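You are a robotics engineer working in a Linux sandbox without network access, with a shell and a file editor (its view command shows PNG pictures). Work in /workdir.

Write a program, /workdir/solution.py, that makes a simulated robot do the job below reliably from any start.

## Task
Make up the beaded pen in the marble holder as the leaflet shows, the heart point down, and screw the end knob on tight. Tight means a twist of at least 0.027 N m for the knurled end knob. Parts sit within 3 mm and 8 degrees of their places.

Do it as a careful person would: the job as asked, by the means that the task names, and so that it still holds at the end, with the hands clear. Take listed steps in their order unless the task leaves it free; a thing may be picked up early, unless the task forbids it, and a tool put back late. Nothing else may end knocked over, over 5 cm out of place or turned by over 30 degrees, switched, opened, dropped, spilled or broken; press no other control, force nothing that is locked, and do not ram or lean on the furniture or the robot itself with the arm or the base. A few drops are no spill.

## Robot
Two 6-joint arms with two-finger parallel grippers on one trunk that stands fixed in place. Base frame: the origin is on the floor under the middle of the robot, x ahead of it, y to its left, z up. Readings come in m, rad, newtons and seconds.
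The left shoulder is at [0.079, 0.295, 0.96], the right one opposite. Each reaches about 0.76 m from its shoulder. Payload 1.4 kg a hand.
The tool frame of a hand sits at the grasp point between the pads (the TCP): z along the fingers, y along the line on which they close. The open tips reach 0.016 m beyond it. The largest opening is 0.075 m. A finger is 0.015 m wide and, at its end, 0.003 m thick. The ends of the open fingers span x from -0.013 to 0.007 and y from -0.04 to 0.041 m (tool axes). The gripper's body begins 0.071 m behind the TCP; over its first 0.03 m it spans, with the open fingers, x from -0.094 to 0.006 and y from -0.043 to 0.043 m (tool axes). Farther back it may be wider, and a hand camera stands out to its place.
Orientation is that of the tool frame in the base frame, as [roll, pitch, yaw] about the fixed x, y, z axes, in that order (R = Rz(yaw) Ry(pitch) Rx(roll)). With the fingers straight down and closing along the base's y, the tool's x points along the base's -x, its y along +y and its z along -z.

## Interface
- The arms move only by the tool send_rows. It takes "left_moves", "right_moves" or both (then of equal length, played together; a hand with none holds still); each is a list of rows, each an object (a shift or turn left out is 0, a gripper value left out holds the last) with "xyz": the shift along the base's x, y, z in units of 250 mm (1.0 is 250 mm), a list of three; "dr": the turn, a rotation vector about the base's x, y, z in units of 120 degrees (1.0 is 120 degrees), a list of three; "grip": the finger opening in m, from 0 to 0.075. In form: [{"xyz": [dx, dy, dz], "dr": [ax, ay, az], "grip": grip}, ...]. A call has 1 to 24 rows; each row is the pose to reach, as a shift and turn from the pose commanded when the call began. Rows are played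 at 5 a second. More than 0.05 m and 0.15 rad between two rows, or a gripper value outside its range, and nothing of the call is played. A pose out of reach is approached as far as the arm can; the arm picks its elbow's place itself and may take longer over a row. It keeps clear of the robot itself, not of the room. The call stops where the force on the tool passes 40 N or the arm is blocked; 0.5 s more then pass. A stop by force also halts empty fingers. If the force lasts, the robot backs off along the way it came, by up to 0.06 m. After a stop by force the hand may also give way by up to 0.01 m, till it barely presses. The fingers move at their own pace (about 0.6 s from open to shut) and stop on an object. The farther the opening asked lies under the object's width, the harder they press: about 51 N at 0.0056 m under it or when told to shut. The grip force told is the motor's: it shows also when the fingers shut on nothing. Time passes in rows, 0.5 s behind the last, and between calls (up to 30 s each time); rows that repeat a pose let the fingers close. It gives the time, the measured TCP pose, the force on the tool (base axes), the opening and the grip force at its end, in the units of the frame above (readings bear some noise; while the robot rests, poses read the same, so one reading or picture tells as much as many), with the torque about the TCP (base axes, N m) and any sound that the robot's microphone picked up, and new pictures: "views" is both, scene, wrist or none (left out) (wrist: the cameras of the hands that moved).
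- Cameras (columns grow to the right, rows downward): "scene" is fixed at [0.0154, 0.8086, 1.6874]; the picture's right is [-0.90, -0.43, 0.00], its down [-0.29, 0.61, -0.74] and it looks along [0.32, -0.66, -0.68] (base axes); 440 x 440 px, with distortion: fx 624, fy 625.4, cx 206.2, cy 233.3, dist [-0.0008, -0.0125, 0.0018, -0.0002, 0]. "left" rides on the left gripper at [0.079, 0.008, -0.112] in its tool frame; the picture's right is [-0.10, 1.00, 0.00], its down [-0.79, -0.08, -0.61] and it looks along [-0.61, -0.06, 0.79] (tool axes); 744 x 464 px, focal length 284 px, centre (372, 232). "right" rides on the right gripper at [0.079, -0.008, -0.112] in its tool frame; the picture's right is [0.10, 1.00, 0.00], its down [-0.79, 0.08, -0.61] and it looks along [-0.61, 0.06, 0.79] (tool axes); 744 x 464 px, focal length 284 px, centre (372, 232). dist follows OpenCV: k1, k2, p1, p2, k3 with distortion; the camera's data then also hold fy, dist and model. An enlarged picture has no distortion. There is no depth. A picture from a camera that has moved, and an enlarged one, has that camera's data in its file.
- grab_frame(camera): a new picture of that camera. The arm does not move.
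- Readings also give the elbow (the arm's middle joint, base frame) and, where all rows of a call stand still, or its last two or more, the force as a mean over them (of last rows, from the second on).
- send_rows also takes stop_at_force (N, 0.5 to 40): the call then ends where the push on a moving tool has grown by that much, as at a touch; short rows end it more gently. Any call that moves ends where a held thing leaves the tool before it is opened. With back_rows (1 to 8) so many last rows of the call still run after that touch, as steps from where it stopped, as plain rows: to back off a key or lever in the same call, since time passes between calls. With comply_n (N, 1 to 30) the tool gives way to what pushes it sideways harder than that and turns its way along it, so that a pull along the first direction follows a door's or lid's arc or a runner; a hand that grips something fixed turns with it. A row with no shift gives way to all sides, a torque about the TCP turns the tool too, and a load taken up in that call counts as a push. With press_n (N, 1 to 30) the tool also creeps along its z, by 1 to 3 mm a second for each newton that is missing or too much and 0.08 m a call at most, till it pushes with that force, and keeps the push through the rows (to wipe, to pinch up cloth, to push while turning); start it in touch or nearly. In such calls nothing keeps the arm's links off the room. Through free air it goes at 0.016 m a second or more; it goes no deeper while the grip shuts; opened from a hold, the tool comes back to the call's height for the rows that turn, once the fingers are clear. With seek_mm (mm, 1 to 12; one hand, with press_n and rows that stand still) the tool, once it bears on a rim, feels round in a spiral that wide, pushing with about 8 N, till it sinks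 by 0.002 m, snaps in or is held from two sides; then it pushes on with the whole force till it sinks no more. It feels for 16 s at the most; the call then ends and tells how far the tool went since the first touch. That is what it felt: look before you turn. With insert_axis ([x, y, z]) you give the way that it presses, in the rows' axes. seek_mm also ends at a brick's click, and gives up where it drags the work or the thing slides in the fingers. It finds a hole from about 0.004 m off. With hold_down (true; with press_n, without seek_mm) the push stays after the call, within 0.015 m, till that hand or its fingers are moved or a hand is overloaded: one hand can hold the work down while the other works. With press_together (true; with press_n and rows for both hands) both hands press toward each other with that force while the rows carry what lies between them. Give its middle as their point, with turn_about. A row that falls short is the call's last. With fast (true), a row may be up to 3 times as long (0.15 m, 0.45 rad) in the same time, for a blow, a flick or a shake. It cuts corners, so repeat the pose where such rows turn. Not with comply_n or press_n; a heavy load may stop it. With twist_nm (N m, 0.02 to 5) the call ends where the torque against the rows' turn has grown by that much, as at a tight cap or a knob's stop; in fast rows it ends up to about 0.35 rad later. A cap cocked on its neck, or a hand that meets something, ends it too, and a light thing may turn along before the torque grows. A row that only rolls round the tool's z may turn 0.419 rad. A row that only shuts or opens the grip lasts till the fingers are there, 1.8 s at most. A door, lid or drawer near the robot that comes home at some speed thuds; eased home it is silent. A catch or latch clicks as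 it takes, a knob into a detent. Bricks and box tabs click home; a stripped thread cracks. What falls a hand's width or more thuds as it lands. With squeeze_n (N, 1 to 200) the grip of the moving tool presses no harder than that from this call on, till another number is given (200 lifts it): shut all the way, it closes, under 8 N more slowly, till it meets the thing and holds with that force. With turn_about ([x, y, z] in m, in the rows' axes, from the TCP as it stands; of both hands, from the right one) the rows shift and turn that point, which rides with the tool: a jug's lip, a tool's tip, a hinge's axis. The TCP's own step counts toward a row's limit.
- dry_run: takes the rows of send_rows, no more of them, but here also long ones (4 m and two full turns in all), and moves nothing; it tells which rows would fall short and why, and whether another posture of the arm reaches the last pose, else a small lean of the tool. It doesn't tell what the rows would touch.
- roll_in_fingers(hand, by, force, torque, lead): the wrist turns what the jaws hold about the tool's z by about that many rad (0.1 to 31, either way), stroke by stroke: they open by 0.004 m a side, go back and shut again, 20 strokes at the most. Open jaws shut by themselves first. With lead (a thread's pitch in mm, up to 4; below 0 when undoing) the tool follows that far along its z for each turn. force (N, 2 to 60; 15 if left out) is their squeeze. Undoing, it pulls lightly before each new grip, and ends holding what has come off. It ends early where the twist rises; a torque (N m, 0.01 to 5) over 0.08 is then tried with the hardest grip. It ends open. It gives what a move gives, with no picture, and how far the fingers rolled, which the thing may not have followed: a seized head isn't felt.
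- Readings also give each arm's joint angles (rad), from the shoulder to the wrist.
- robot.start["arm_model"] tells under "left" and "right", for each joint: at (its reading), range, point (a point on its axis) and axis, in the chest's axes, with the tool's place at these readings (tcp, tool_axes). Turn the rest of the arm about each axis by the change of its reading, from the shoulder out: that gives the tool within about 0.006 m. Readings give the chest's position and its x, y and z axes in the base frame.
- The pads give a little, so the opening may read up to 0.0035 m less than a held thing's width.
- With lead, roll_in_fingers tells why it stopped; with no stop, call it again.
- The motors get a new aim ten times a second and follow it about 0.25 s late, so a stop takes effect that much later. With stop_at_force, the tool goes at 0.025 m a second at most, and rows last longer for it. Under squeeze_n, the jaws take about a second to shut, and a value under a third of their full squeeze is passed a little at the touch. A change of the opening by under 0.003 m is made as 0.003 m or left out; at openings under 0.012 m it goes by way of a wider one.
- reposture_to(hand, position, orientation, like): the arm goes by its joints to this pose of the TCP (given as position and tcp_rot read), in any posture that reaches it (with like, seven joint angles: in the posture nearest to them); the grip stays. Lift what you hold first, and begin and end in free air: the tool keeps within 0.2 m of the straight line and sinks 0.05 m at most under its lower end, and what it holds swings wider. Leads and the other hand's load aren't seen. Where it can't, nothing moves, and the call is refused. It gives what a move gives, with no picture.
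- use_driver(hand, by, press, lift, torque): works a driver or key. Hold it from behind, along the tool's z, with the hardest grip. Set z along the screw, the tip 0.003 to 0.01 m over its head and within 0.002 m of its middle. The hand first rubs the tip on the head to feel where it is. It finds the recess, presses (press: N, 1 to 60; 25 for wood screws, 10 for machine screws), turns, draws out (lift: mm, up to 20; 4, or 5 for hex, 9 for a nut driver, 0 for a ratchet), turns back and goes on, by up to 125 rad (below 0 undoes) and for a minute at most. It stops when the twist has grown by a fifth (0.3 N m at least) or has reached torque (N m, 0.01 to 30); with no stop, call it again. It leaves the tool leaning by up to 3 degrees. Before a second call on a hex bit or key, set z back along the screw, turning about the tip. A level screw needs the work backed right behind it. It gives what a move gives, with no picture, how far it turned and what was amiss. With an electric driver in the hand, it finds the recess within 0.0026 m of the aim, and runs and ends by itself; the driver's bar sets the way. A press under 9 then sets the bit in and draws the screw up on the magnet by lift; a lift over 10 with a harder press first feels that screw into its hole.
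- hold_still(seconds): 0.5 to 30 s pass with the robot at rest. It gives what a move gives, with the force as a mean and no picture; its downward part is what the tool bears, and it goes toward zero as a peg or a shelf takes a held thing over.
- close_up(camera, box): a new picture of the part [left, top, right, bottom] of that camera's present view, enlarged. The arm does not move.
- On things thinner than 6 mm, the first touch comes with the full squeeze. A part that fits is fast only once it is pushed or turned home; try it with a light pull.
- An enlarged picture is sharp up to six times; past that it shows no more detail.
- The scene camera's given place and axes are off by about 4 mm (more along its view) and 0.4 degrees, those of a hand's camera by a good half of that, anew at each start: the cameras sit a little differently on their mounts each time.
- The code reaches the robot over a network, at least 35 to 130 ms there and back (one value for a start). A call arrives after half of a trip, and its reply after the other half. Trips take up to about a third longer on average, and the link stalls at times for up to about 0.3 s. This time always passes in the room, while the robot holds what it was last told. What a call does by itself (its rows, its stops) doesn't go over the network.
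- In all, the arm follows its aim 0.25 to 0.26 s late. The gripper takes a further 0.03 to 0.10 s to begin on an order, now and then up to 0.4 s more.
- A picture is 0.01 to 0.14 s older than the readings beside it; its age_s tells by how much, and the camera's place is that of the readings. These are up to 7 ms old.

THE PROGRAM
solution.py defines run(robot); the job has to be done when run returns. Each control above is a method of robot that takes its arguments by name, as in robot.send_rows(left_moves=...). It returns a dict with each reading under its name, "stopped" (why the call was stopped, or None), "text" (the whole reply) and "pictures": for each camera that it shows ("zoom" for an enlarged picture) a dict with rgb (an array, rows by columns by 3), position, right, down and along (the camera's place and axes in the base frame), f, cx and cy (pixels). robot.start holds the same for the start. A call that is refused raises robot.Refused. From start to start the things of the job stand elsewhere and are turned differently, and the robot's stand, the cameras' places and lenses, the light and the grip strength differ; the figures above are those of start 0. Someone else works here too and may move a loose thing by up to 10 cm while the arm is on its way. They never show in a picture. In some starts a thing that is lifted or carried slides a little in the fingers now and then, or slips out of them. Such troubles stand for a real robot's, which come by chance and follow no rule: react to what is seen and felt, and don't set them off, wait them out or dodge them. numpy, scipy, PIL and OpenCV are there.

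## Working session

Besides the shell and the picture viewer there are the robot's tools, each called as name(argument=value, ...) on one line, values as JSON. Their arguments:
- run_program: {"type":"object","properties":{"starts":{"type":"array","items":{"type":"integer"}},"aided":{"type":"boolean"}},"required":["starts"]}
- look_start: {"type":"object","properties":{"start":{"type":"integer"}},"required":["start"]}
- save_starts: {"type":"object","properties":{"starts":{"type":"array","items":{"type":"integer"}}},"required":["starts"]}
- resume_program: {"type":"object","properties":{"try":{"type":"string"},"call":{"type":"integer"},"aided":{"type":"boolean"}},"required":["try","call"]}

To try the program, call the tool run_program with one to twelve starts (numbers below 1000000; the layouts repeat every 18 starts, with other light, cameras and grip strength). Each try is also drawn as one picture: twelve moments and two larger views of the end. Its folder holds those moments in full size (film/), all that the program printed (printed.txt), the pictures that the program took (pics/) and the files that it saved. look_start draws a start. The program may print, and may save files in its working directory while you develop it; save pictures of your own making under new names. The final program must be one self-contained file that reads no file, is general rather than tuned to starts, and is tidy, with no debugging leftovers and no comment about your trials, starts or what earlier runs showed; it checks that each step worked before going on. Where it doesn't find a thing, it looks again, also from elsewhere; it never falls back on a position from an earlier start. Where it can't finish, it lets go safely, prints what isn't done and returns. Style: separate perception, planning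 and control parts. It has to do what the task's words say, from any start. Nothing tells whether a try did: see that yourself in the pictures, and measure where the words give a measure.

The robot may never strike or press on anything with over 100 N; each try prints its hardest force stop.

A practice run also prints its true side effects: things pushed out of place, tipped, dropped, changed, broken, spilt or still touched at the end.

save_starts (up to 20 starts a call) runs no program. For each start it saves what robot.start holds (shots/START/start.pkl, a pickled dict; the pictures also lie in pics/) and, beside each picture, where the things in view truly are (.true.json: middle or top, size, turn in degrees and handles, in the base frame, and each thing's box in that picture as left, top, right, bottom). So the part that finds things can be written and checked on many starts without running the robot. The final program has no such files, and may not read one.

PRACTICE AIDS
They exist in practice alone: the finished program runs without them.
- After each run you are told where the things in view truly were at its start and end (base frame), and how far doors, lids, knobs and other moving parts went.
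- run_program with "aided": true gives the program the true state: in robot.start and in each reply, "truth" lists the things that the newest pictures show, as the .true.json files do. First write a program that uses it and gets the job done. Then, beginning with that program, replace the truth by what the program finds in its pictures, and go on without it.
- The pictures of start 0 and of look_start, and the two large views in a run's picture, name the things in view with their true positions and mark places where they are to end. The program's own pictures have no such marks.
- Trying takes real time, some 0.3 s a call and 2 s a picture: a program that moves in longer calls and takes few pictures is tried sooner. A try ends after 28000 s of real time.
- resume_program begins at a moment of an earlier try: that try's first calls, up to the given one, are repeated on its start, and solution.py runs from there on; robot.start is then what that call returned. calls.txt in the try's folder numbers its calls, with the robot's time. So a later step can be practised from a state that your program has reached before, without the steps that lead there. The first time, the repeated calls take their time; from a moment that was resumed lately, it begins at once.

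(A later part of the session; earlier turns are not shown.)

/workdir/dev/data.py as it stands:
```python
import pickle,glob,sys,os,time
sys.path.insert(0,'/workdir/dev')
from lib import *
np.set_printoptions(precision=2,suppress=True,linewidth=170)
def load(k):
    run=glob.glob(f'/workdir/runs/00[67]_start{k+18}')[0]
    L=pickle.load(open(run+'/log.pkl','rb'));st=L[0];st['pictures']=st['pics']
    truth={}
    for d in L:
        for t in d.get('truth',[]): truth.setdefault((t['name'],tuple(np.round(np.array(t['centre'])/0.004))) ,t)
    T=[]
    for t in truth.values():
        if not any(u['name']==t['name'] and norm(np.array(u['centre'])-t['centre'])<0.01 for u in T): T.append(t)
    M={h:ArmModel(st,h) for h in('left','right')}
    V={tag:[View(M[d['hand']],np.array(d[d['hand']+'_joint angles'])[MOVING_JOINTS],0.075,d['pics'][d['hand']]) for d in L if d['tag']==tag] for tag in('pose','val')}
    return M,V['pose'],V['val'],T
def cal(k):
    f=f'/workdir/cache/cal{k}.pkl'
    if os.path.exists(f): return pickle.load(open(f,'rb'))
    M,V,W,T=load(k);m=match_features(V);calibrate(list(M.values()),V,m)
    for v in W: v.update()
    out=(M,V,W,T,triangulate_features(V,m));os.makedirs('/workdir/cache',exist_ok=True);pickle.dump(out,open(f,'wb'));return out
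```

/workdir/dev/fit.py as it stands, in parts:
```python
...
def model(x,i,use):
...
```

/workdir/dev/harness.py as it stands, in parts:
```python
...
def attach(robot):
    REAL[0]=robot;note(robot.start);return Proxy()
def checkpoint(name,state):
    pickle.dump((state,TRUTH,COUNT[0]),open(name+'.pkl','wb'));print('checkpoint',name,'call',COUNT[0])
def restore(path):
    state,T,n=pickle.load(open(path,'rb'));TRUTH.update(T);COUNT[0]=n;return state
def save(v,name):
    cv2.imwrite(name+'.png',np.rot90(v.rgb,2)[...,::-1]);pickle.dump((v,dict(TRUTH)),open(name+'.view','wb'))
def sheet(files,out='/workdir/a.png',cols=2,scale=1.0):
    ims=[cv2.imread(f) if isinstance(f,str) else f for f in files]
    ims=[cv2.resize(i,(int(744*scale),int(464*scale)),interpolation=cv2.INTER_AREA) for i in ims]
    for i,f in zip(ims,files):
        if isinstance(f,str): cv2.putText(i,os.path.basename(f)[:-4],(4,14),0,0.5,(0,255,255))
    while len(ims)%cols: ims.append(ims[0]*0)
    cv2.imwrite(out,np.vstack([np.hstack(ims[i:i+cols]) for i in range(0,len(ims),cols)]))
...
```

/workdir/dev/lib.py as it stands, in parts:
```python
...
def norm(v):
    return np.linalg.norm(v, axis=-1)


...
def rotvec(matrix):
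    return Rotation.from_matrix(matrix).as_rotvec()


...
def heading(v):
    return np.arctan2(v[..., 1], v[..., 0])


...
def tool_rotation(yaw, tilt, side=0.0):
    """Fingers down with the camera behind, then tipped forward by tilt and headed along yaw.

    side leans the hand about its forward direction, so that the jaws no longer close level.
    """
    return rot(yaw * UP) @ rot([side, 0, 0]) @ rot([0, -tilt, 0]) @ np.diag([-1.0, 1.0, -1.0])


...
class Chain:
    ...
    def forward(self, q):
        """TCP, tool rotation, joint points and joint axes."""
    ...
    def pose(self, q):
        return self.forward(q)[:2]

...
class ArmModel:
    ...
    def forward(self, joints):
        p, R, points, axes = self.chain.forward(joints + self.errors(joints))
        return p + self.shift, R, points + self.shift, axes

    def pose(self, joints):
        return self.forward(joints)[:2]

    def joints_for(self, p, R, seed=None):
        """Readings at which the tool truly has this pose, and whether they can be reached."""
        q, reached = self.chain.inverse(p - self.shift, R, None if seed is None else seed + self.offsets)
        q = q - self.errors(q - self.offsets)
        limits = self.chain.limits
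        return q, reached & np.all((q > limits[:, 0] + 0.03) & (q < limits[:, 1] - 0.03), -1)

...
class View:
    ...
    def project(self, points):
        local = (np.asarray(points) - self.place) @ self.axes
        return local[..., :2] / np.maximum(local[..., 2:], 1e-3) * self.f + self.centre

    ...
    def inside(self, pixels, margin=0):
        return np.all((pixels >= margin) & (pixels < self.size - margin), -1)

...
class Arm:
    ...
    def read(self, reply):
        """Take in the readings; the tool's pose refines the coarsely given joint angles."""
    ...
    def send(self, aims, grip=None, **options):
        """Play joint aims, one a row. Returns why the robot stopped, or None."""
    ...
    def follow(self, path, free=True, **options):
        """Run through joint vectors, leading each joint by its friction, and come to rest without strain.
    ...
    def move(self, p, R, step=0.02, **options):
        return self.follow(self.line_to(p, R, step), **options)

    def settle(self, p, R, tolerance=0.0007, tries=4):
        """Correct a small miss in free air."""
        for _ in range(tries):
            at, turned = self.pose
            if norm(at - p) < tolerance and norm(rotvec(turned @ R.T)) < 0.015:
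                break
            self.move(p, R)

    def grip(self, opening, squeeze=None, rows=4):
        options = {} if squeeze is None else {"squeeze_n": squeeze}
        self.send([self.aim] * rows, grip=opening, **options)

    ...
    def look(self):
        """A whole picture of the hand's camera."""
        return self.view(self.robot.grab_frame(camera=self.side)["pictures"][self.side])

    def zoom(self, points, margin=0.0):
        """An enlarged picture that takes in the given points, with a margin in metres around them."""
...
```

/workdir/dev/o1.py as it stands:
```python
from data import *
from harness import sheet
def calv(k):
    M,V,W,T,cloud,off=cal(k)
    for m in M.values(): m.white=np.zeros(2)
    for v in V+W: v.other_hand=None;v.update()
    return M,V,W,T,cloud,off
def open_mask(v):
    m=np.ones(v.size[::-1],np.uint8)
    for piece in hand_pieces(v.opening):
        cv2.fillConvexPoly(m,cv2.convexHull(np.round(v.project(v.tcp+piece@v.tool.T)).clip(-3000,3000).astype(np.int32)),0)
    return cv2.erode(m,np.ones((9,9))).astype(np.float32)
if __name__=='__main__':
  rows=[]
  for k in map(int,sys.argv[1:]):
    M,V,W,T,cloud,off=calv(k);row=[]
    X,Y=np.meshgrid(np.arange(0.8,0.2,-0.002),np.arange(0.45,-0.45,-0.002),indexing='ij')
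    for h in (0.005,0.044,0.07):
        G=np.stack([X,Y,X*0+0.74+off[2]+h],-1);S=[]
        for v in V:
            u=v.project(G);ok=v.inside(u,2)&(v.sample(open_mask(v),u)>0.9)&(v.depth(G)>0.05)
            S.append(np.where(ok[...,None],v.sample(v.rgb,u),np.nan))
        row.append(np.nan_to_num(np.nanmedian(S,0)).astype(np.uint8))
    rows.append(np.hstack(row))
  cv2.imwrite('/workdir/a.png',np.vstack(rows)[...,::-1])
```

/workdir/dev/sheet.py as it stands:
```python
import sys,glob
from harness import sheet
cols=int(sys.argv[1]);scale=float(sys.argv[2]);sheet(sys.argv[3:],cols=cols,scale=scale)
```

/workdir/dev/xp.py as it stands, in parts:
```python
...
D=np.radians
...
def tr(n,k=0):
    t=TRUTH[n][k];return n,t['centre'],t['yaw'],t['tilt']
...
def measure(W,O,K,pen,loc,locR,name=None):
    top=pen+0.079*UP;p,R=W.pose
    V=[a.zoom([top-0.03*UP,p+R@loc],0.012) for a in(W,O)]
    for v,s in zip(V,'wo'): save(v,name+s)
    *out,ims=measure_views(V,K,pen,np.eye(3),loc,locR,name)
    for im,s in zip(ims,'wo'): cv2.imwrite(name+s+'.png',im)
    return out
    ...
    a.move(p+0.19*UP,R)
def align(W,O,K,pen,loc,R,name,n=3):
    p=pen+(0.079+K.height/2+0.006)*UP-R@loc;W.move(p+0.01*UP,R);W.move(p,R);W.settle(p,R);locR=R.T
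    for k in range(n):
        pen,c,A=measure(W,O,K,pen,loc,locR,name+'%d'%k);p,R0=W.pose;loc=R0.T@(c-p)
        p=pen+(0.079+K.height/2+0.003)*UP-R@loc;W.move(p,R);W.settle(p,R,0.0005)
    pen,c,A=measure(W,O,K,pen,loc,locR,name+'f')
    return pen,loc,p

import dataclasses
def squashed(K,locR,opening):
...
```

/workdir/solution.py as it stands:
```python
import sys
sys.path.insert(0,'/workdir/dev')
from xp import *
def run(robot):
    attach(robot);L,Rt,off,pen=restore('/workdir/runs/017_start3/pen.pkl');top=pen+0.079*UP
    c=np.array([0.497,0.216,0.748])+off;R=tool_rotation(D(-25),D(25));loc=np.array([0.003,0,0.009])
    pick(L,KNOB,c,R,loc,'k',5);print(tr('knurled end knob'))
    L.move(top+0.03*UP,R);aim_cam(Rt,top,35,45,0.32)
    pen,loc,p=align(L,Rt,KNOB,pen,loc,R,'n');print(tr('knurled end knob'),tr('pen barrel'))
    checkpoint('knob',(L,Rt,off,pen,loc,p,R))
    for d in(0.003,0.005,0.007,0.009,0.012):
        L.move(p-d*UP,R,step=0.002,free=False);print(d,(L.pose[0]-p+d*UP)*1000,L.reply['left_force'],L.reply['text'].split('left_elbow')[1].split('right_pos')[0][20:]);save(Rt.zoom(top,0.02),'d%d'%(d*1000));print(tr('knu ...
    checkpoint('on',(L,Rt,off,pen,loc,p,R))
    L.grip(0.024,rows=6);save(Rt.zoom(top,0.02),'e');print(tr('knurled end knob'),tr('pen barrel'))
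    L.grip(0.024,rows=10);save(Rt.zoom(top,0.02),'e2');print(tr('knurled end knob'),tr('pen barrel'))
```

View /workdir/a.png

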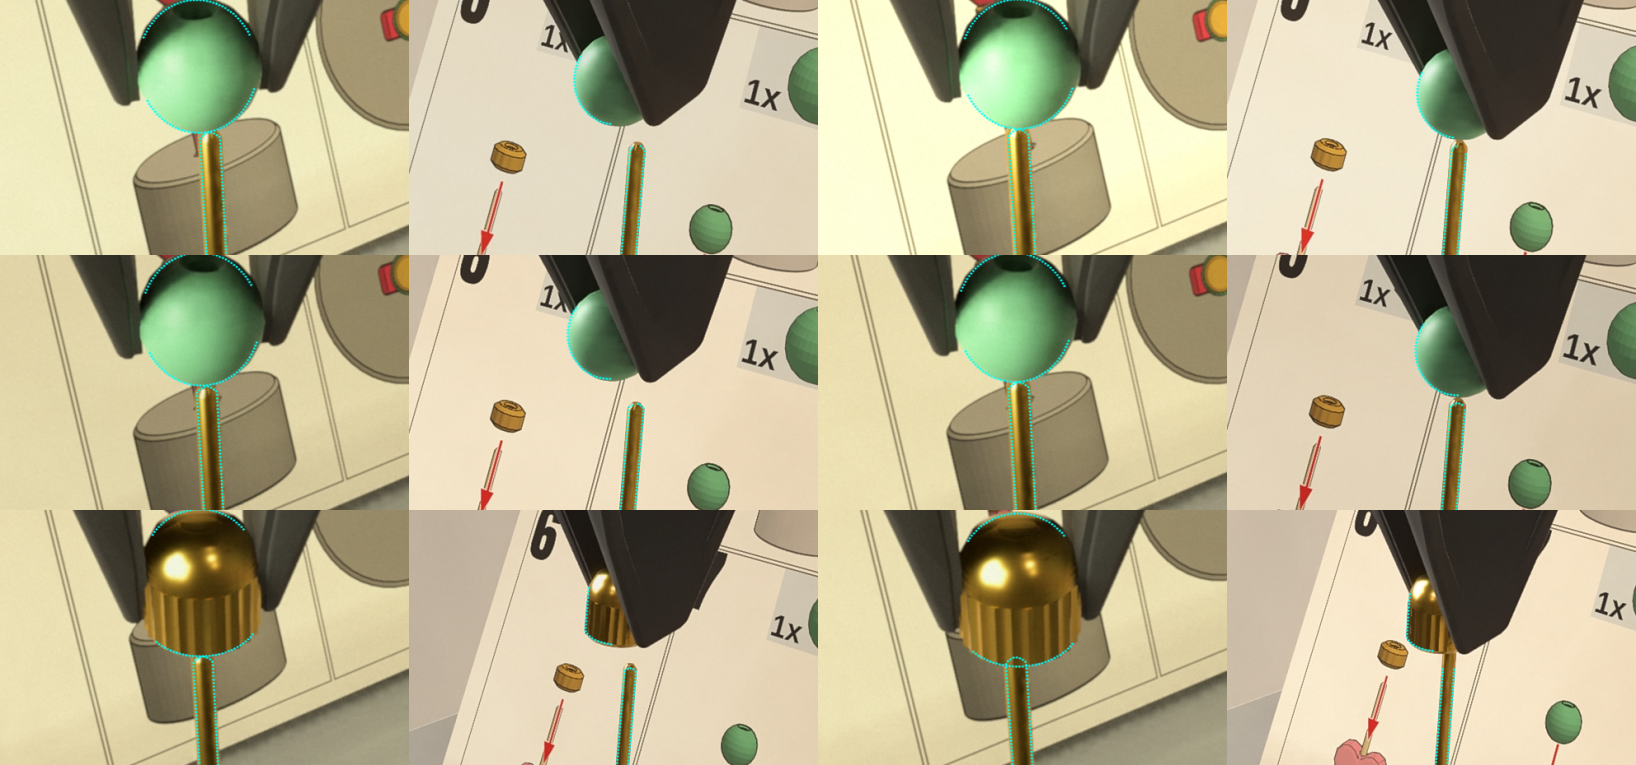

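```bash
cd /workdir; python3 - <<'E'
s=open('/workdir/dev/xp.py').read()
a=s.index('def align');b=s.index('import dataclasses')
s=s[:a]+'''def align(W,O,K,pen,loc,R,name,n=3):
    p=pen+(0.079+K.height/2+0.009)*UP-R@loc;W.move(p+0.01*UP,R);W.move(p,R);W.settle(p,R);locR=R.T
    for k in range(n):
        found,c,A=measure(W,O,K,pen,loc,locR,name+'%d'%k);p,R0=W.pose;loc=R0.T@(c-p)
        pen=found if k==0 else np.r_[found[:2],pen[2]]
        p=pen+(0.079+K.height/2+0.003)*UP-R@loc;W.move(p,R);W.settle(p,R,0.0005)
    measure(W,O,K,pen,loc,locR,name+'f')
    return pen,loc,p
'''+s[b:]
open('/workdir/dev/xp.py','w').write(s)
s=open('/workdir/solution.py').read()
s=s.replace(",L.reply['text'].split('left_elbow')[1].split('right_pos')[0][20:])",")")
open('/workdir/solution.py','w').write(s)
E
```

```text
(no output)
```

resume_program(try="017_start3", call=71, aided=true)

```text
start 3: the program ran to its end; ended at 213 s after 57 calls; force stops 0; side effects: none; picture: runs/021_start3/film.png
truly, at the start (base frame, m): marble pen holder middle [0.486, 0.095, 0.762], turned 9.0 degrees; pen barrel middle [0.421, 0.284, 0.761], turned 95.0 degrees; purple bead middle [0.57, -0.102, 0.747], turned 118.0 degrees; gold spacer middle [0.469, 0.174, 0.744], turned -113.0 degrees; heart bead middle [0.574, 0.023, 0.75], turned 65.0 degrees; gold spacer middle [0.398, 0.009, 0.744], turned 2.0 degrees; green bead middle [0.365, 0.039, 0.747], turned -165.0 degrees; knurled end knob middle [0.497, 0.216, 0.748], turned 128.0 degrees; washi dispenser middle [0.487, -0.22, 0.78], turned -90.0 degrees; bead board middle [0.485, -0.06, 0.748], turned -90.0 degrees; pen rest middle [0.419, 0.313, 0.75], turned -85.0 degrees
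truly, at the end (base frame, m): marble pen holder middle [0.486, 0.095, 0.762], turned 9.0 degrees; pen barrel middle [0.488, 0.095, 0.827], turned -51.0 degrees; purple bead middle [0.57, -0.102, 0.747], turned 118.0 degrees; gold spacer middle [0.469, 0.174, 0.744], turned -113.0 degrees; heart bead middle [0.574, 0.023, 0.75], turned 65.0 degrees; gold spacer middle [0.398, 0.009, 0.744], turned 2.0 degrees; green bead middle [0.365, 0.039, 0.747], turned -165.0 degrees; knurled end knob middle [0.491, 0.094, 0.913], turned 129.0 degrees; leaflet middle [0.704, 0.09, 0.883], turned -90.0 degrees; bead board middle [0.485, -0.06, 0.748], turned -90.0 degrees; pen rest middle [0.419, 0.313, 0.75], turned -85.0 degrees; washi dispenser middle [0.487, -0.22, 0.78], turned -90.0 degrees
k [ 0.2  2.8 -0.9] [np.float64(0.9863945578231292)]
miss [-0.2 -0.4  0.5]
0.0132 7.0
('knurled end knob', [0.494, 0.217, 0.936], 128.0, 1)
n0 part [1.0, 1.0] [-0.1 -0.1  8.7 14.2] loc [ 0.9 -0.1 12.1] [-0.5 -0. ] rod [0.93, 0.97] [ 0.8 -0. ] part-top [-1.1  1.  19.5]
n1 part [0.91, 0.94] [-0.1 -0.1  9.3 16.1] loc [ 0.6 -0.1 12.6] [ 0.2 -0.3] rod [0.92, 0.96] [0.7 0.1] part-top [-0.1 -0.2 12.8]
n2 part [0.9, 1.0] [-0.  -0.  10.5 14.7] loc [ 0.5 -0.1 12.7] [ 0.1 -0.3] rod [0.93, 0.94] [0.7 0.1] part-top [-0.2 -0.1 13.4]
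nf part [0.95, 0.94] [-0.  -0.   8.3 13.6] loc [ 0.5 -0.1 12.7] [ 0.1 -0. ] rod [0.93, 0.94] [0.7 0.1] part-top [ 0.1 -0.5 13.6]
('knurled end knob', [0.486, 0.095, 0.917], 128.0, 0) ('pen barrel', [0.486, 0.096, 0.827], -49.0, 0)
checkpoint knob call 114
0.003 [ 0.  -0.2  0.2] [-1.1, -0.2, -0.5]
('knurled end knob', [0.487, 0.095, 0.913], 128.0, 0) ('pen barrel', [0.486, 0.095, 0.827], -52.0, 0)
0.005 [ 2.7 -1.5  2. ] [-2.7, 2.4, 0.4]
('knurled end knob', [0.489, 0.094, 0.913], 129.0, 1) ('pen barrel', [0.487, 0.095, 0.827], -51.0, 1)
0.007 [ 3.6 -1.9  3.6] [-5.2, 1.4, -0.5]
('knurled end knob', [0.49, 0.093, 0.913], 129.0, 2) ('pen barrel', [0.488, 0.095, 0.827], -51.0, 2)
0.009 [ 3.9 -2.1  5.2] [0.0, 0.5, 1.9]
('knurled end knob', [0.491, 0.093, 0.913], 129.0, 2) ('pen barrel', [0.488, 0.094, 0.827], -51.0, 2)
0.012 [ 6.7 -3.4  7.4] [2.9, -1.9, 3.9]
('knurled end knob', [0.493, 0.092, 0.913], 129.0, 3) ('pen barrel', [0.489, 0.094, 0.827], -51.0, 3)
checkpoint on call 124
('knurled end knob', [0.491, 0.094, 0.913], 129.0, 2) ('pen barrel', [0.488, 0.095, 0.827], -51.0, 2)
('knurled end knob', [0.491, 0.094, 0.913], 129.0, 2) ('pen barrel', [0.488, 0.095, 0.827], -51.0, 2)
```

```bash
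cd /workdir/runs/021_start3; python3 ../../dev/sheet.py 3 0.7 nfw.png nfo.png d3.png d5.png d12.png e2.png
```

```text
(no output)
```

View /workdir/a.png

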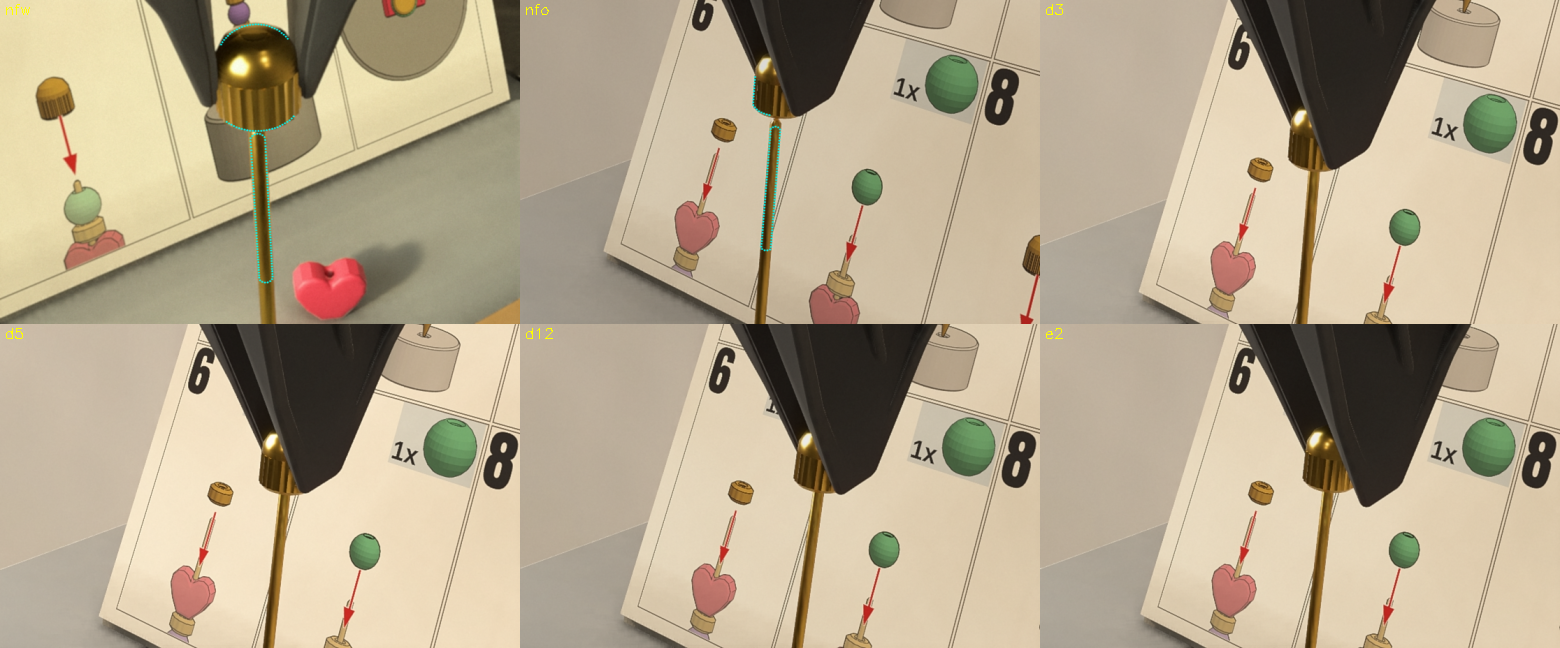

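```bash
cd /workdir
cat >> dev/xp.py <<'E'
def arc(a,c,loc,y0,y1,tilt,step=0.1,**o):
    n=int(np.ceil(abs(y1-y0)/step));R=np.array([tool_rotation(y,tilt) for y in np.linspace(y0,y1,n+1)[1:]])
    q,ok=a.model.joints_for(c-R@loc,R,a.joints);assert ok.all(),ok
    return a.follow(q,**o)
E
cat > solution.py <<'E'
import sys
sys.path.insert(0,'/workdir/dev')
from xp import *
def run(robot):
    attach(robot);L,Rt,off,pen,loc,p,R=restore('/workdir/runs/021_start3/knob.pkl');top=pen+0.079*UP
    L.move(p-0.0035*UP,R,step=0.002,free=False);c=p-0.0035*UP+R@loc;loc=loc+[0.0025,0,-0.0035];c=p-0.0035*UP+R@loc
    Rt.move(Rt.pose[0]+[-0.03,-0.06,0],Rt.pose[1])
    y0=D(-25);t=D(25)
    for k in range(8):
        st=arc(L,c,loc,y0,D(-65),t,free=False);print(k,st,'miss',(L.pose[0]+L.pose[1]@loc-c)*1000,L.reply['left_moment'],L.reply['left_force'],L.opening,'out of' in L.reply['text'])
        save(Rt.zoom(top,0.02),'s%d'%k);print(tr('knurled end knob'),tr('pen barrel'))
        L.grip(0.022,rows=4);y0=D(15);arc(L,c,loc,D(-65),y0,t,step=0.14);R=tool_rotation(y0,t);L.settle(c-R@loc,R);L.grip(0,squeeze=5,rows=7)
        save(Rt.zoom(top,0.02),'r%d'%k);print('   ',tr('knurled end knob'),tr('pen barrel'))
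    checkpoint('turned',(L,Rt,off,pen,loc,c))
E
```

```text
(no output)
```

resume_program(try="021_start3", call=114, aided=true)

```text
start 3: the program ran to its end; ended at 327 s after 74 calls; force stops 0; side effects: bp knob is still touched; picture: runs/022_start3/film.png
truly, at the start (base frame, m): marble pen holder middle [0.486, 0.095, 0.762], turned 9.0 degrees; pen barrel middle [0.421, 0.284, 0.761], turned 95.0 degrees; purple bead middle [0.57, -0.102, 0.747], turned 118.0 degrees; gold spacer middle [0.469, 0.174, 0.744], turned -113.0 degrees; heart bead middle [0.574, 0.023, 0.75], turned 65.0 degrees; gold spacer middle [0.398, 0.009, 0.744], turned 2.0 degrees; green bead middle [0.365, 0.039, 0.747], turned -165.0 degrees; knurled end knob middle [0.497, 0.216, 0.748], turned 128.0 degrees; washi dispenser middle [0.487, -0.22, 0.78], turned -90.0 degrees; bead board middle [0.485, -0.06, 0.748], turned -90.0 degrees; pen rest middle [0.419, 0.313, 0.75], turned -85.0 degrees
truly, at the end (base frame, m): marble pen holder middle [0.486, 0.095, 0.762], turned 9.0 degrees; pen barrel middle [0.486, 0.095, 0.827], turned -56.0 degrees; purple bead middle [0.57, -0.102, 0.747], turned 118.0 degrees; gold spacer middle [0.469, 0.174, 0.744], turned -113.0 degrees; heart bead middle [0.574, 0.023, 0.75], turned 65.0 degrees; gold spacer middle [0.398, 0.009, 0.744], turned 2.0 degrees; green bead middle [0.365, 0.039, 0.747], turned -165.0 degrees; knurled end knob middle [0.487, 0.095, 0.912], turned -93.0 degrees; leaflet middle [0.704, 0.09, 0.883], turned -90.0 degrees; bead board middle [0.485, -0.06, 0.748], turned -90.0 degrees; pen rest middle [0.419, 0.313, 0.75], turned -85.0 degrees; washi dispenser middle [0.487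, -0.22, 0.78], turned -90.0 degrees
0 None miss [ 0.3 -0.9  1. ] [0.01, -0.08, 0.04] [-3.3, 1.4, -1.3] 0.0132 False
('knurled end knob', [0.487, 0.095, 0.913], 89.0, 0) ('pen barrel', [0.486, 0.095, 0.827], -58.0, 0)
    ('knurled end knob', [0.487, 0.095, 0.913], 89.0, 0) ('pen barrel', [0.486, 0.095, 0.827], -57.0, 0)
1 None miss [-0.2 -0.7 -0.1] [0.06, 0.05, -0.01] [2.0, -1.7, 1.1] 0.0132 False
('knurled end knob', [0.486, 0.096, 0.913], 10.0, 0) ('pen barrel', [0.486, 0.096, 0.827], -58.0, 0)
    ('knurled end knob', [0.487, 0.095, 0.913], 11.0, 0) ('pen barrel', [0.486, 0.095, 0.827], -57.0, 0)
2 None miss [-0.5 -0.6 -0.1] [-0.05, -0.05, 0.06] [-5.5, 1.1, -0.2] 0.0134 False
('knurled end knob', [0.486, 0.095, 0.913], -69.0, 0) ('pen barrel', [0.486, 0.095, 0.827], -58.0, 0)
    ('knurled end knob', [0.486, 0.095, 0.913], -67.0, 0) ('pen barrel', [0.486, 0.095, 0.827], -56.0, 0)
3 None miss [-0.7 -0.2 -1.8] [0.04, 0.02, 0.06] [0.5, -0.2, -0.2] 0.0134 False
('knurled end knob', [0.486, 0.096, 0.913], -146.0, 0) ('pen barrel', [0.486, 0.096, 0.828], -58.0, 0)
    ('knurled end knob', [0.486, 0.094, 0.913], -143.0, 0) ('pen barrel', [0.486, 0.095, 0.827], -54.0, 0)
4 None miss [ 0.3 -1.1  0.5] [-0.03, 0.01, 0.01] [-0.8, -0.8, 0.1] 0.013 False
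('knurled end knob', [0.487, 0.095, 0.913], 138.0, 0) ('pen barrel', [0.486, 0.095, 0.827], -58.0, 0)
    ('knurled end knob', [0.486, 0.095, 0.913], 139.0, 0) ('pen barrel', [0.486, 0.095, 0.827], -57.0, 0)
5 None miss [-0.4 -0.3  0. ] [-0.02, -0.09, 0.03] [-5.0, 1.3, 0.0] 0.0132 False
('knurled end knob', [0.486, 0.096, 0.913], 58.0, 0) ('pen barrel', [0.486, 0.096, 0.827], -58.0, 0)
    ('knurled end knob', [0.486, 0.095, 0.913], 59.0, 0) ('pen barrel', [0.486, 0.095, 0.827], -57.0, 0)
6 None miss [-0.5 -1.  -0.6] [0.01, 0.01, 0.01] [-0.8, 0.1, -0.6] 0.0137 False
('knurled end knob', [0.486, 0.095, 0.912], -20.0, 0) ('pen barrel', [0.486, 0.095, 0.827], -58.0, 0)
    ('knurled end knob', [0.486, 0.095, 0.912], -19.0, 0) ('pen barrel', [0.486, 0.095, 0.827], -56.0, 0)
7 None miss [ 0.2 -0.9  0.4] [-0.02, -0.05, 0.03] [-2.8, 0.1, -0.7] 0.0132 False
('knurled end knob', [0.487, 0.096, 0.912], -95.0, 0) ('pen barrel', [0.486, 0.096, 0.827], -58.0, 0)
    ('knurled end knob', [0.487, 0.095, 0.912], -93.0, 0) ('pen barrel', [0.486, 0.095, 0.827], -56.0, 0)
checkpoint turned call 188
```

```bash
cd /workdir
cat > solution.py <<'E'
import sys
sys.path.insert(0,'/workdir/dev')
from xp import *
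def run(robot):
    attach(robot);L,Rt,off,pen,loc,c=restore('/workdir/runs/022_start3/turned.pkl');top=pen+0.079*UP
    y0=D(15);t=D(25);last=TRUTH['knurled end knob'][0]['yaw'];tot=583;slow=0
    for k in range(40):
        checkpoint('k%d'%k,(L,Rt,off,pen,loc,c))
        st=arc(L,c,loc,y0,D(-65),t,free=False);R=tool_rotation(D(-65),t)
        v=Rt.zoom(top,0.02);K=TRUTH['knurled end knob'][0];d=(last-K['yaw']+90)%360-90;last=K['yaw'];tot+=d
        print(k,st,'yawmiss %.1f'%(rotvec(L.pose[1]@R.T)[2]*1000),L.reply['left_moment'],L.reply['left_gripper_force'],K['centre'],d,tot,TRUTH['pen barrel'][0]['yaw'],TRUTH.get('marble pen holder')[0]['yaw'],[x for x in L.reply['text'].split('\n') if 'sound' in x or 'heard' in x])
        slow+=d<60
        if slow>2: break
        L.grip(0.022,rows=3);arc(L,c,loc,D(-65),y0,t,step=0.14);R=tool_rotation(y0,t);L.settle(c-R@loc,R);L.grip(0,squeeze=3,rows=7);c=c-0.0001*UP
    L.grip(0.022,rows=5);save(Rt.zoom(top,0.02),'e');Rt.look()
E
```

```text
(no output)
```

resume_program(try="022_start3", call=188, aided=true)

```text
start 3: the program ran to its end; ended at 654 s after 167 calls; force stops 0; side effects: none; picture: runs/023_start3/film.png
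truly, at the start (base frame, m): marble pen holder middle [0.486, 0.095, 0.762], turned 9.0 degrees; pen barrel middle [0.421, 0.284, 0.761], turned 95.0 degrees; purple bead middle [0.57, -0.102, 0.747], turned 118.0 degrees; gold spacer middle [0.469, 0.174, 0.744], turned -113.0 degrees; heart bead middle [0.574, 0.023, 0.75], turned 65.0 degrees; gold spacer middle [0.398, 0.009, 0.744], turned 2.0 degrees; green bead middle [0.365, 0.039, 0.747], turned -165.0 degrees; knurled end knob middle [0.497, 0.216, 0.748], turned 128.0 degrees; washi dispenser middle [0.487, -0.22, 0.78], turned -90.0 degrees; bead board middle [0.485, -0.06, 0.748], turned -90.0 degrees; pen rest middle [0.419, 0.313, 0.75], turned -85.0 degrees
truly, at the end (base frame, m): marble pen holder middle [0.486, 0.096, 0.762], turned 9.0 degrees; pen barrel middle [0.486, 0.095, 0.827], turned -57.0 degrees; purple bead middle [0.57, -0.102, 0.747], turned 118.0 degrees; gold spacer middle [0.469, 0.174, 0.744], turned -113.0 degrees; heart bead middle [0.574, 0.023, 0.75], turned 65.0 degrees; gold spacer middle [0.398, 0.009, 0.744], turned 2.0 degrees; green bead middle [0.365, 0.039, 0.747], turned -165.0 degrees; knurled end knob middle [0.486, 0.095, 0.91], turned 124.0 degrees; leaflet middle [0.704, 0.09, 0.883], turned -90.0 degrees; bead board middle [0.485, -0.06, 0.748], turned -90.0 degrees; pen rest middle [0.419, 0.313, 0.75], turned -85.0 degrees; washi dispenser middle [0.487, -0.22, 0.78], turned -90.0 degrees
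]
checkpoint k1 call 197
1 None yawmiss 2.6 [0.01, 0.0, 0.04] 2.6 [0.486, 0.097, 0.912] 77.0 740.0 -58.0 9.0 []
checkpoint k2 call 204
2 None yawmiss 1.3 [-0.04, -0.02, -0.01] 6.1 [0.487, 0.095, 0.912] 78.0 818.0 -58.0 9.0 []
checkpoint k3 call 210
3 None yawmiss 4.5 [0.0, -0.08, 0.05] 5.8 [0.487, 0.096, 0.912] 77.0 895.0 -58.0 9.0 []
checkpoint k4 call 215
4 None yawmiss -1.3 [-0.05, -0.02, -0.02] 6.9 [0.486, 0.095, 0.912] 79.0 974.0 -58.0 9.0 []
checkpoint k5 call 222
5 None yawmiss 1.2 [-0.01, -0.04, -0.01] 7.0 [0.486, 0.097, 0.912] 79.0 1053.0 -57.0 9.0 []
checkpoint k6 call 231
6 None yawmiss 4.6 [0.01, 0.0, 0.0] 7.0 [0.486, 0.096, 0.912] 78.0 1131.0 -58.0 9.0 []
checkpoint k7 call 240
7 None yawmiss 2.2 [0.04, 0.04, 0.0] 6.2 [0.487, 0.095, 0.912] 76.0 1207.0 -58.0 9.0 []
checkpoint k8 call 249
8 None yawmiss 5.2 [-0.04, -0.04, 0.03] 5.9 [0.486, 0.095, 0.912] 79.0 1286.0 -58.0 9.0 []
checkpoint k9 call 258
9 None yawmiss 2.7 [0.01, -0.03, 0.06] 1.8 [0.486, 0.096, 0.912] 77.0 1363.0 -58.0 9.0 []
checkpoint k10 call 264
10 None yawmiss 1.4 [0.03, -0.03, 0.02] 2.6 [0.486, 0.096, 0.912] 74.0 1437.0 -58.0 9.0 []
checkpoint k11 call 271
11 None yawmiss 2.5 [0.03, -0.03, 0.02] 5.0 [0.487, 0.096, 0.911] 78.0 1515.0 -58.0 9.0 []
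checkpoint k12 call 280
12 None yawmiss 2.6 [-0.03, -0.01, 0.04] 6.8 [0.486, 0.096, 0.911] 77.0 1592.0 -58.0 9.0 []
checkpoint k13 call 289
13 None yawmiss 3.4 [0.06, 0.03, 0.02] 4.5 [0.486, 0.097, 0.911] 74.0 1666.0 -57.0 9.0 []
checkpoint k14 call 296
14 None yawmiss 5.1 [-0.03, -0.04, 0.05] 4.1 [0.487, 0.095, 0.911] 77.0 1743.0 -58.0 9.0 []
checkpoint k15 call 302
15 None yawmiss 1.8 [0.0, -0.02, 0.03] 7.6 [0.487, 0.095, 0.911] 78.0 1821.0 -58.0 9.0 []
checkpoint k16 call 310
16 None yawmiss -0.3 [0.04, -0.02, 0.04] 7.0 [0.486, 0.095, 0.911] 79.0 1900.0 -58.0 9.0 []
checkpoint k17 call 315
17 None yawmiss 1.9 [-0.01, 0.06, 0.0] 5.7 [0.486, 0.095, 0.911] 77.0 1977.0 -58.0 9.0 []
checkpoint k18 call 324
18 None yawmiss 1.3 [-0.02, 0.07, 0.03] 6.1 [0.486, 0.097, 0.91] 79.0 2056.0 -58.0 9.0 []
checkpoint k19 call 333
19 None yawmiss 1.2 [0.01, 0.07, 0.0] 7.8 [0.486, 0.095, 0.91] 77.0 2133.0 -58.0 9.0 []
checkpoint k20 call 338
20 None yawmiss 10.2 [0.0, -0.03, 0.04] 5.6 [0.486, 0.096, 0.911] 39.0 2172.0 -62.0 9.0 []
checkpoint k21 call 343
21 None yawmiss 5.0 [0.04, 0.08, 0.02] 5.1 [0.486, 0.096, 0.91] -2.0 2170.0 -60.0 9.0 []
checkpoint k22 call 350
22 None yawmiss 2.2 [0.0, 0.04, 0.02] 5.1 [0.486, 0.096, 0.91] 0.0 2170.0 -60.0 9.0 []
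```

```bash
cd /workdir
cat > solution.py <<'E'
import sys
sys.path.insert(0,'/workdir/dev')
from xp import *
def stroke(L,c,loc,y0,y1,t,step,**o):
    n=int(np.ceil(abs(y1-y0)/step));R=np.array([tool_rotation(y,t) for y in np.linspace(y0,y1,n+1)[1:]])
    q,ok=L.model.joints_for(c-R@loc,R,L.joints);lead=np.sign(q[-1]-q[-2])
    aims=q+L.lag.droop+lead*(L.lag.friction+L.PLAY);st=L.send(list(aims),**o);return st,(aims[-1]-L.motors)*1000
def run(robot):
    attach(robot);L,Rt,off,pen,loc,c=restore('/workdir/runs/023_start3/k21.pkl');top=pen+0.079*UP;t=D(25)
    for sq in(0,0,0,1,1,3,3,5,5,8,8,12,12,20,20):
        L.grip(0.022,rows=3);R=tool_rotation(D(-5),t);y=heading(-L.pose[1][:,0]);arc(L,c,loc,y,D(-5),t,step=0.14);L.settle(c-R@loc,R)
        if sq: L.grip(0,squeeze=sq,rows=7)
        st,lag=stroke(L,c,loc,D(-5),D(-35),t,0.06);rep=L.reply
        v=Rt.zoom(top,0.02)
        print(sq,rep['left_gripper_force'],st,lag,rep['left_moment'],TRUTH['knurled end knob'][0]['yaw'],TRUTH['pen barrel'][0]['yaw'],TRUTH.get('marble pen holder')[0]['yaw'],[x for x in rep['text'].split('\n') if not x.startswith(('left','right','time','chest'))])
    L.grip(0.022,rows=5);Rt.look()
E
```

```text
(no output)
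```

resume_program(try="023_start3", call=343, aided=true)

```text
start 3: the program ran to its end; ended at 822 s after 121 calls; force stops 0; side effects: none; picture: runs/024_start3/film.png
truly, at the start (base frame, m): marble pen holder middle [0.486, 0.095, 0.762], turned 9.0 degrees; pen barrel middle [0.421, 0.284, 0.761], turned 95.0 degrees; purple bead middle [0.57, -0.102, 0.747], turned 118.0 degrees; gold spacer middle [0.469, 0.174, 0.744], turned -113.0 degrees; heart bead middle [0.574, 0.023, 0.75], turned 65.0 degrees; gold spacer middle [0.398, 0.009, 0.744], turned 2.0 degrees; green bead middle [0.365, 0.039, 0.747], turned -165.0 degrees; knurled end knob middle [0.497, 0.216, 0.748], turned 128.0 degrees; washi dispenser middle [0.487, -0.22, 0.78], turned -90.0 degrees; bead board middle [0.485, -0.06, 0.748], turned -90.0 degrees; pen rest middle [0.419, 0.313, 0.75], turned -85.0 degrees
truly, at the end (base frame, m): marble pen holder middle [0.486, 0.096, 0.762], turned 9.0 degrees; pen barrel middle [0.486, 0.096, 0.827], turned -57.0 degrees; purple bead middle [0.57, -0.102, 0.747], turned 118.0 degrees; gold spacer middle [0.469, 0.174, 0.744], turned -113.0 degrees; heart bead middle [0.574, 0.023, 0.75], turned 65.0 degrees; gold spacer middle [0.398, 0.009, 0.744], turned 2.0 degrees; green bead middle [0.365, 0.039, 0.747], turned -165.0 degrees; knurled end knob middle [0.486, 0.096, 0.91], turned 123.0 degrees; leaflet middle [0.704, 0.09, 0.883], turned -90.0 degrees; bead board middle [0.485, -0.06, 0.748], turned -90.0 degrees; pen rest middle [0.419, 0.313, 0.75], turned -85.0 degrees; washi dispenser middle [0.487, -0.22, 0.78], turned -90.0 degrees
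0 0.0 None [-5.4 -1.3  3.5 -0.2 -8.9 -9.7] [-0.01, -0.04, 0.07] 126.0 -55.0 9.0 []
0 0.1 None [-3.6  2.6  3.5  0.3 -5.7 -5.2] [0.07, 0.04, 0.04] 126.0 -55.0 9.0 []
0 0.1 None [-2.  -6.3  4.4 -1.8 -5.  -9.7] [0.07, 0.01, 0.03] 126.0 -55.0 9.0 []
1 3.0 None [ -7.9   3.3   7.2   4.9  -9.8 -14.4] [-0.02, -0.03, 0.07] 121.0 -60.0 9.0 []
1 3.4 None [ -6.2   3.2   8.6   2.8  -3.7 -13.6] [0.03, -0.03, 0.07] 120.0 -60.0 9.0 []
3 3.4 None [-5.5  2.3 19.2 -5.6 -1.4 -8.4] [0.05, -0.01, 0.08] 120.0 -60.0 9.0 []
3 4.1 None [-5.1  1.5  7.9 -2.1 -5.5 -5.8] [-0.03, -0.03, 0.01] 123.0 -57.0 9.0 []
5 6.8 None [ -5.6   1.3   9.   -4.9  -6.  -11.5] [0.01, 0.05, 0.06] 120.0 -61.0 9.0 []
5 4.1 None [-4.9  3.1 10.9 -1.6 -4.7 -9.1] [0.02, -0.03, 0.07] 121.0 -60.0 9.0 []
8 5.1 None [ -8.4   7.6  12.2  -3.9  -9.8 -14.7] [0.01, 0.03, 0.1] 120.0 -61.0 9.0 []
8 5.4 None [ -7.7   2.7   9.6   3.4  -8.2 -15.9] [0.01, -0.03, 0.12] 120.0 -60.0 9.0 []
12 11.6 None [ -7.    4.9   9.5  -0.2  -7.8 -19.1] [0.03, -0.04, 0.08] 119.0 -62.0 9.0 []
12 13.0 None [ -5.3   1.1  13.1  -4.2  -1.  -10.4] [-0.06, -0.09, 0.11] 118.0 -62.0 9.0 []
20 15.6 None [ -7.8   5.   12.1  -1.6 -11.1 -17.4] [0.0, -0.04, 0.08] 119.0 -61.0 9.0 []
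20 16.4 None [ -5.8   2.7  15.   -7.9  -4.9 -13.4] [-0.01, -0.01, 0.06] 118.0 -63.0 9.0 []
```

```bash
cd /workdir; python3 - <<'E'
s=open('/workdir/solution.py').read()
s=s.replace("for sq in(0,0,0,1,1,3,3,5,5,8,8,12,12,20,20):","for sq,tw in[(0,.02),(0,.02),(0,.03),(3,.02),(3,.03),(5,.02),(5,.03),(8,.03),(8,.05),(12,.03),(12,.05),(12,.08),(20,.03),(20,.05),(20,.08),(20,.12),(35,.12),(35,.2),(60,.3)]:")
s=s.replace("D(-35),t,0.06)","D(-35),t,0.06,twist_nm=tw)").replace("print(sq,","print(sq,tw,round(np.degrees(heading(-L.pose[1][:,0]))),").replace("v=Rt.zoom(top,0.02)","v=Rt.look()")
open('/workdir/solution.py','w').write(s)
E
```

```text
(no output)
```

resume_program(try="023_start3", call=343, aided=true)

```text
start 3: the program ran to its end; ended at 887 s after 151 calls; force stops 0; side effects: none; picture: runs/025_start3/film.png
truly, at the start (base frame, m): marble pen holder middle [0.486, 0.095, 0.762], turned 9.0 degrees; pen barrel middle [0.421, 0.284, 0.761], turned 95.0 degrees; purple bead middle [0.57, -0.102, 0.747], turned 118.0 degrees; gold spacer middle [0.469, 0.174, 0.744], turned -113.0 degrees; heart bead middle [0.574, 0.023, 0.75], turned 65.0 degrees; gold spacer middle [0.398, 0.009, 0.744], turned 2.0 degrees; green bead middle [0.365, 0.039, 0.747], turned -165.0 degrees; knurled end knob middle [0.497, 0.216, 0.748], turned 128.0 degrees; washi dispenser middle [0.487, -0.22, 0.78], turned -90.0 degrees; bead board middle [0.485, -0.06, 0.748], turned -90.0 degrees; pen rest middle [0.419, 0.313, 0.75], turned -85.0 degrees
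truly, at the end (base frame, m): marble pen holder middle [0.489, 0.097, 0.762], turned 1.0 degrees; pen barrel middle [0.489, 0.098, 0.827], turned -122.0 degrees; purple bead middle [0.57, -0.102, 0.747], turned 118.0 degrees; gold spacer middle [0.469, 0.174, 0.744], turned -113.0 degrees; heart bead middle [0.574, 0.023, 0.75], turned 65.0 degrees; gold spacer middle [0.398, 0.009, 0.744], turned 2.0 degrees; green bead middle [0.365, 0.039, 0.747], turned -165.0 degrees; knurled end knob middle [0.489, 0.098, 0.91], turned 59.0 degrees; leaflet middle [0.704, 0.09, 0.883], turned -90.0 degrees; bead board middle [0.485, -0.06, 0.748], turned -90.0 degrees; pen rest middle [0.419, 0.313, 0.75], turned -85.0 degrees; washi dispenser middle [0.487, -0.22, 0.78], turned -90.0 degrees
2.5 -7.  -8.5] [0.04, -0.09, 0.07] 126.0 -55.0 9.0 []
3 0.02 -24 5.3 stopped in row 7 (left hand): the torque grew by the amount asked; the commanded pose is now the measured one [ -19.2    4.8   10.2    7.3  -84.  -184.5] [-0.06, -0.03, -0.03] 124.0 -57.0 9.0 ['stopped in row 7 (left hand): the torque grew by the amount asked; the commanded pose is now the measured one']
3 0.03 -34 3.5 None [ -3.5   1.    7.7  -2.3  -6.1 -10.9] [0.0, -0.04, 0.1] 122.0 -59.0 9.0 []
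5 0.02 -13 7.5 stopped in row 4 (left hand): the torque grew by the amount asked; the commanded pose is now the measured one [ -29.5    1.    13.9  -13.2 -172.5 -372.5] [-0.01, -0.06, -0.01] 120.0 -60.0 9.0 ['stopped in row 4 (left hand): the torque grew by the amount asked; the commanded pose is now the measured one']
5 0.03 -35 4.8 None [-4.5  7.4  2.6  7.1 -4.7 -8.8] [0.03, -0.02, 0.09] 120.0 -60.0 9.0 []
8 0.03 -35 5.6 None [ -5.6   8.    2.3   7.   -9.8 -13.1] [0.04, 0.0, 0.08] 120.0 -60.0 9.0 []
8 0.05 -34 5.1 None [ -2.2   8.4   4.8   2.7  -3.6 -10.8] [0.04, -0.05, 0.04] 120.0 -60.0 9.0 []
12 0.03 -12 14.0 stopped in row 3 (left hand): the torque grew by the amount asked; the commanded pose is now the measured one [ -31.3    4.6   16.2  -17.5 -187.1 -398.8] [0.03, -0.02, 0.02] 118.0 -62.0 9.0 ['stopped in row 3 (left hand): the torque grew by the amount asked; the commanded pose is now the measured one']
12 0.05 -35 12.4 None [ -3.2   9.    0.7  11.3  -1.6 -12.3] [-0.01, -0.05, 0.09] 118.0 -62.0 9.0 []
12 0.08 -34 13.2 None [ -3.3   4.4  -0.6   9.    2.3 -13.1] [-0.01, 0.02, 0.07] 118.0 -63.0 9.0 []
20 0.03 -14 16.2 stopped in row 4 (left hand): the torque grew by the amount asked; the commanded pose is now the measured one [ -27.7    4.    11.5  -10.6 -164.2 -360.7] [-0.01, -0.04, -0.01] 118.0 -62.0 9.0 ['stopped in row 4 (left hand): the torque grew by the amount asked; the commanded pose is now the measured one']
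20 0.05 -34 16.1 None [ -6.6   9.4  -1.1   7.1 -10.3 -15. ] [0.03, 0.03, 0.1] 118.0 -63.0 9.0 []
20 0.08 -35 17.0 None [-5.9  8.8  3.8  4.1 -9.7 -8.5] [0.02, -0.01, 0.08] 117.0 -63.0 9.0 []
20 0.12 -34 18.5 None [ -6.2   8.9   3.    2.9 -11.9 -11.5] [0.04, 0.03, 0.07] 119.0 -62.0 9.0 []
35 0.12 -34 33.7 None [ -6.2   9.9   0.7  -1.3 -18.5 -14.1] [0.02, -0.05, 0.06] 94.0 -86.0 6.0 []
35 0.2 -34 33.7 None [ -2.9   4.9   3.8  -6.2 -12.1 -21. ] [-0.06, -0.04, 0.13] 41.0 -139.0 5.0 []
60 0.3 -34 57.4 None [ -1.1   7.8   0.6  -2.1  -5.8 -16.4] [-0.08, 0.05, 0.13] 37.0 -144.0 1.0 []
```

```bash
cd /workdir; head -4 runs/025_start3/printed.txt | cut -c1-250
```

```text
0 0.02 -35 0.1 None [ -6.3  -0.2   6.   -0.9 -11.5  -7.4] [0.01, -0.01, 0.07] 126.0 -55.0 9.0 []
0 0.02 -35 0.0 None [-3.1 -2.1  3.3 -0.9 -5.5 -7.4] [0.04, -0.05, 0.08] 126.0 -55.0 9.0 []
0 0.03 -35 0.0 None [-4.9 -1.8 -1.1  2.5 -7.  -8.5] [0.04, -0.09, 0.07] 126.0 -55.0 9.0 []
3 0.02 -24 5.3 stopped in row 7 (left hand): the torque grew by the amount asked; the commanded pose is now the measured one [ -19.2    4.8   10.2    7.3  -84.  -184.5] [-0.06, -0.03, -0.03] 124.0 -57.0 9.0 ['stopped in row 7 (left hand): the torque 
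```

```bash
cd /workdir
cat > dev/q.py <<'E'
from o1 import *
ims=[]
for k in(0,4,6,8,11,7):
    M,V,W,T,cloud,off=calv(k)
    b=[t for t in T if t['name']=='bead board'][0];c=np.array(b['centre'])+off
    print(k,b['centre'],b['yaw'],[(t['name'],np.round((np.array(t['centre'])-b['centre'])*1000).tolist(),t['tilt'],t['foot_top_z']) for t in T if norm(np.array(t['centre'])-b['centre'])<0.1 and t is not b])
    v=min([v for v in V if v.inside(v.project(c),60)],key=lambda v:norm(v.place-c));u=v.project(c).astype(int)
    im=v.rgb[max(u[1]-70,0):u[1]+70,max(u[0]-112,0):u[0]+112]
    ims.append(cv2.resize(np.rot90(im,2)[...,::-1].copy(),(744,464),interpolation=cv2.INTER_CUBIC))
sheet(ims,cols=3,scale=0.7)
E
python3 dev/q.py
```

```text
0 [0.479, -0.09, 0.748] -89.0 [('purple bead', [3.0, -51.0, 9.0], 0, [0.75, 0.764]), ('gold spacer', [-82.0, 35.0, -4.0], 0, [0.74, 0.748]), ('green bead', [-91.0, -1.0, -1.0], 0, [0.74, 0.754])]
4 [0.483, -0.137, 0.748] -90.0 [('gold spacer', [-26.0, 15.0, 6.0], 0, [0.75, 0.758])]
6 [0.451, -0.077, 0.748] -94.0 [('purple bead', [-12.0, 4.0, 9.0], 0, [0.75, 0.764]), ('gold spacer', [2.0, 61.0, 6.0], 0, [0.75, 0.758])]
8 [0.499, 0.035, 0.748] -101.0 [('gold spacer', [8.0, 47.0, 6.0], 0, [0.75, 0.758]), ('green bead', [-92.0, 30.0, -1.0], 0, [0.74, 0.754])]
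11 [0.485, -0.16, 0.748] -90.0 [('purple bead', [-25.0, 57.0, 9.0], 0, [0.75, 0.764]), ('gold spacer', [25.0, -25.0, 6.0], 0, [0.75, 0.758]), ('knurled end knob', [-84.0, 18.0, 0.0], 0, [0.74, 0.756])]
7 [0.457, -0.169, 0.748] -80.0 [('heart bead', [-91.0, 40.0, 2.0], 0, [0.74, 0.76]), ('knurled end knob', [58.0, 13.0, -1.0], 90, [0.739, 0.755])]
```

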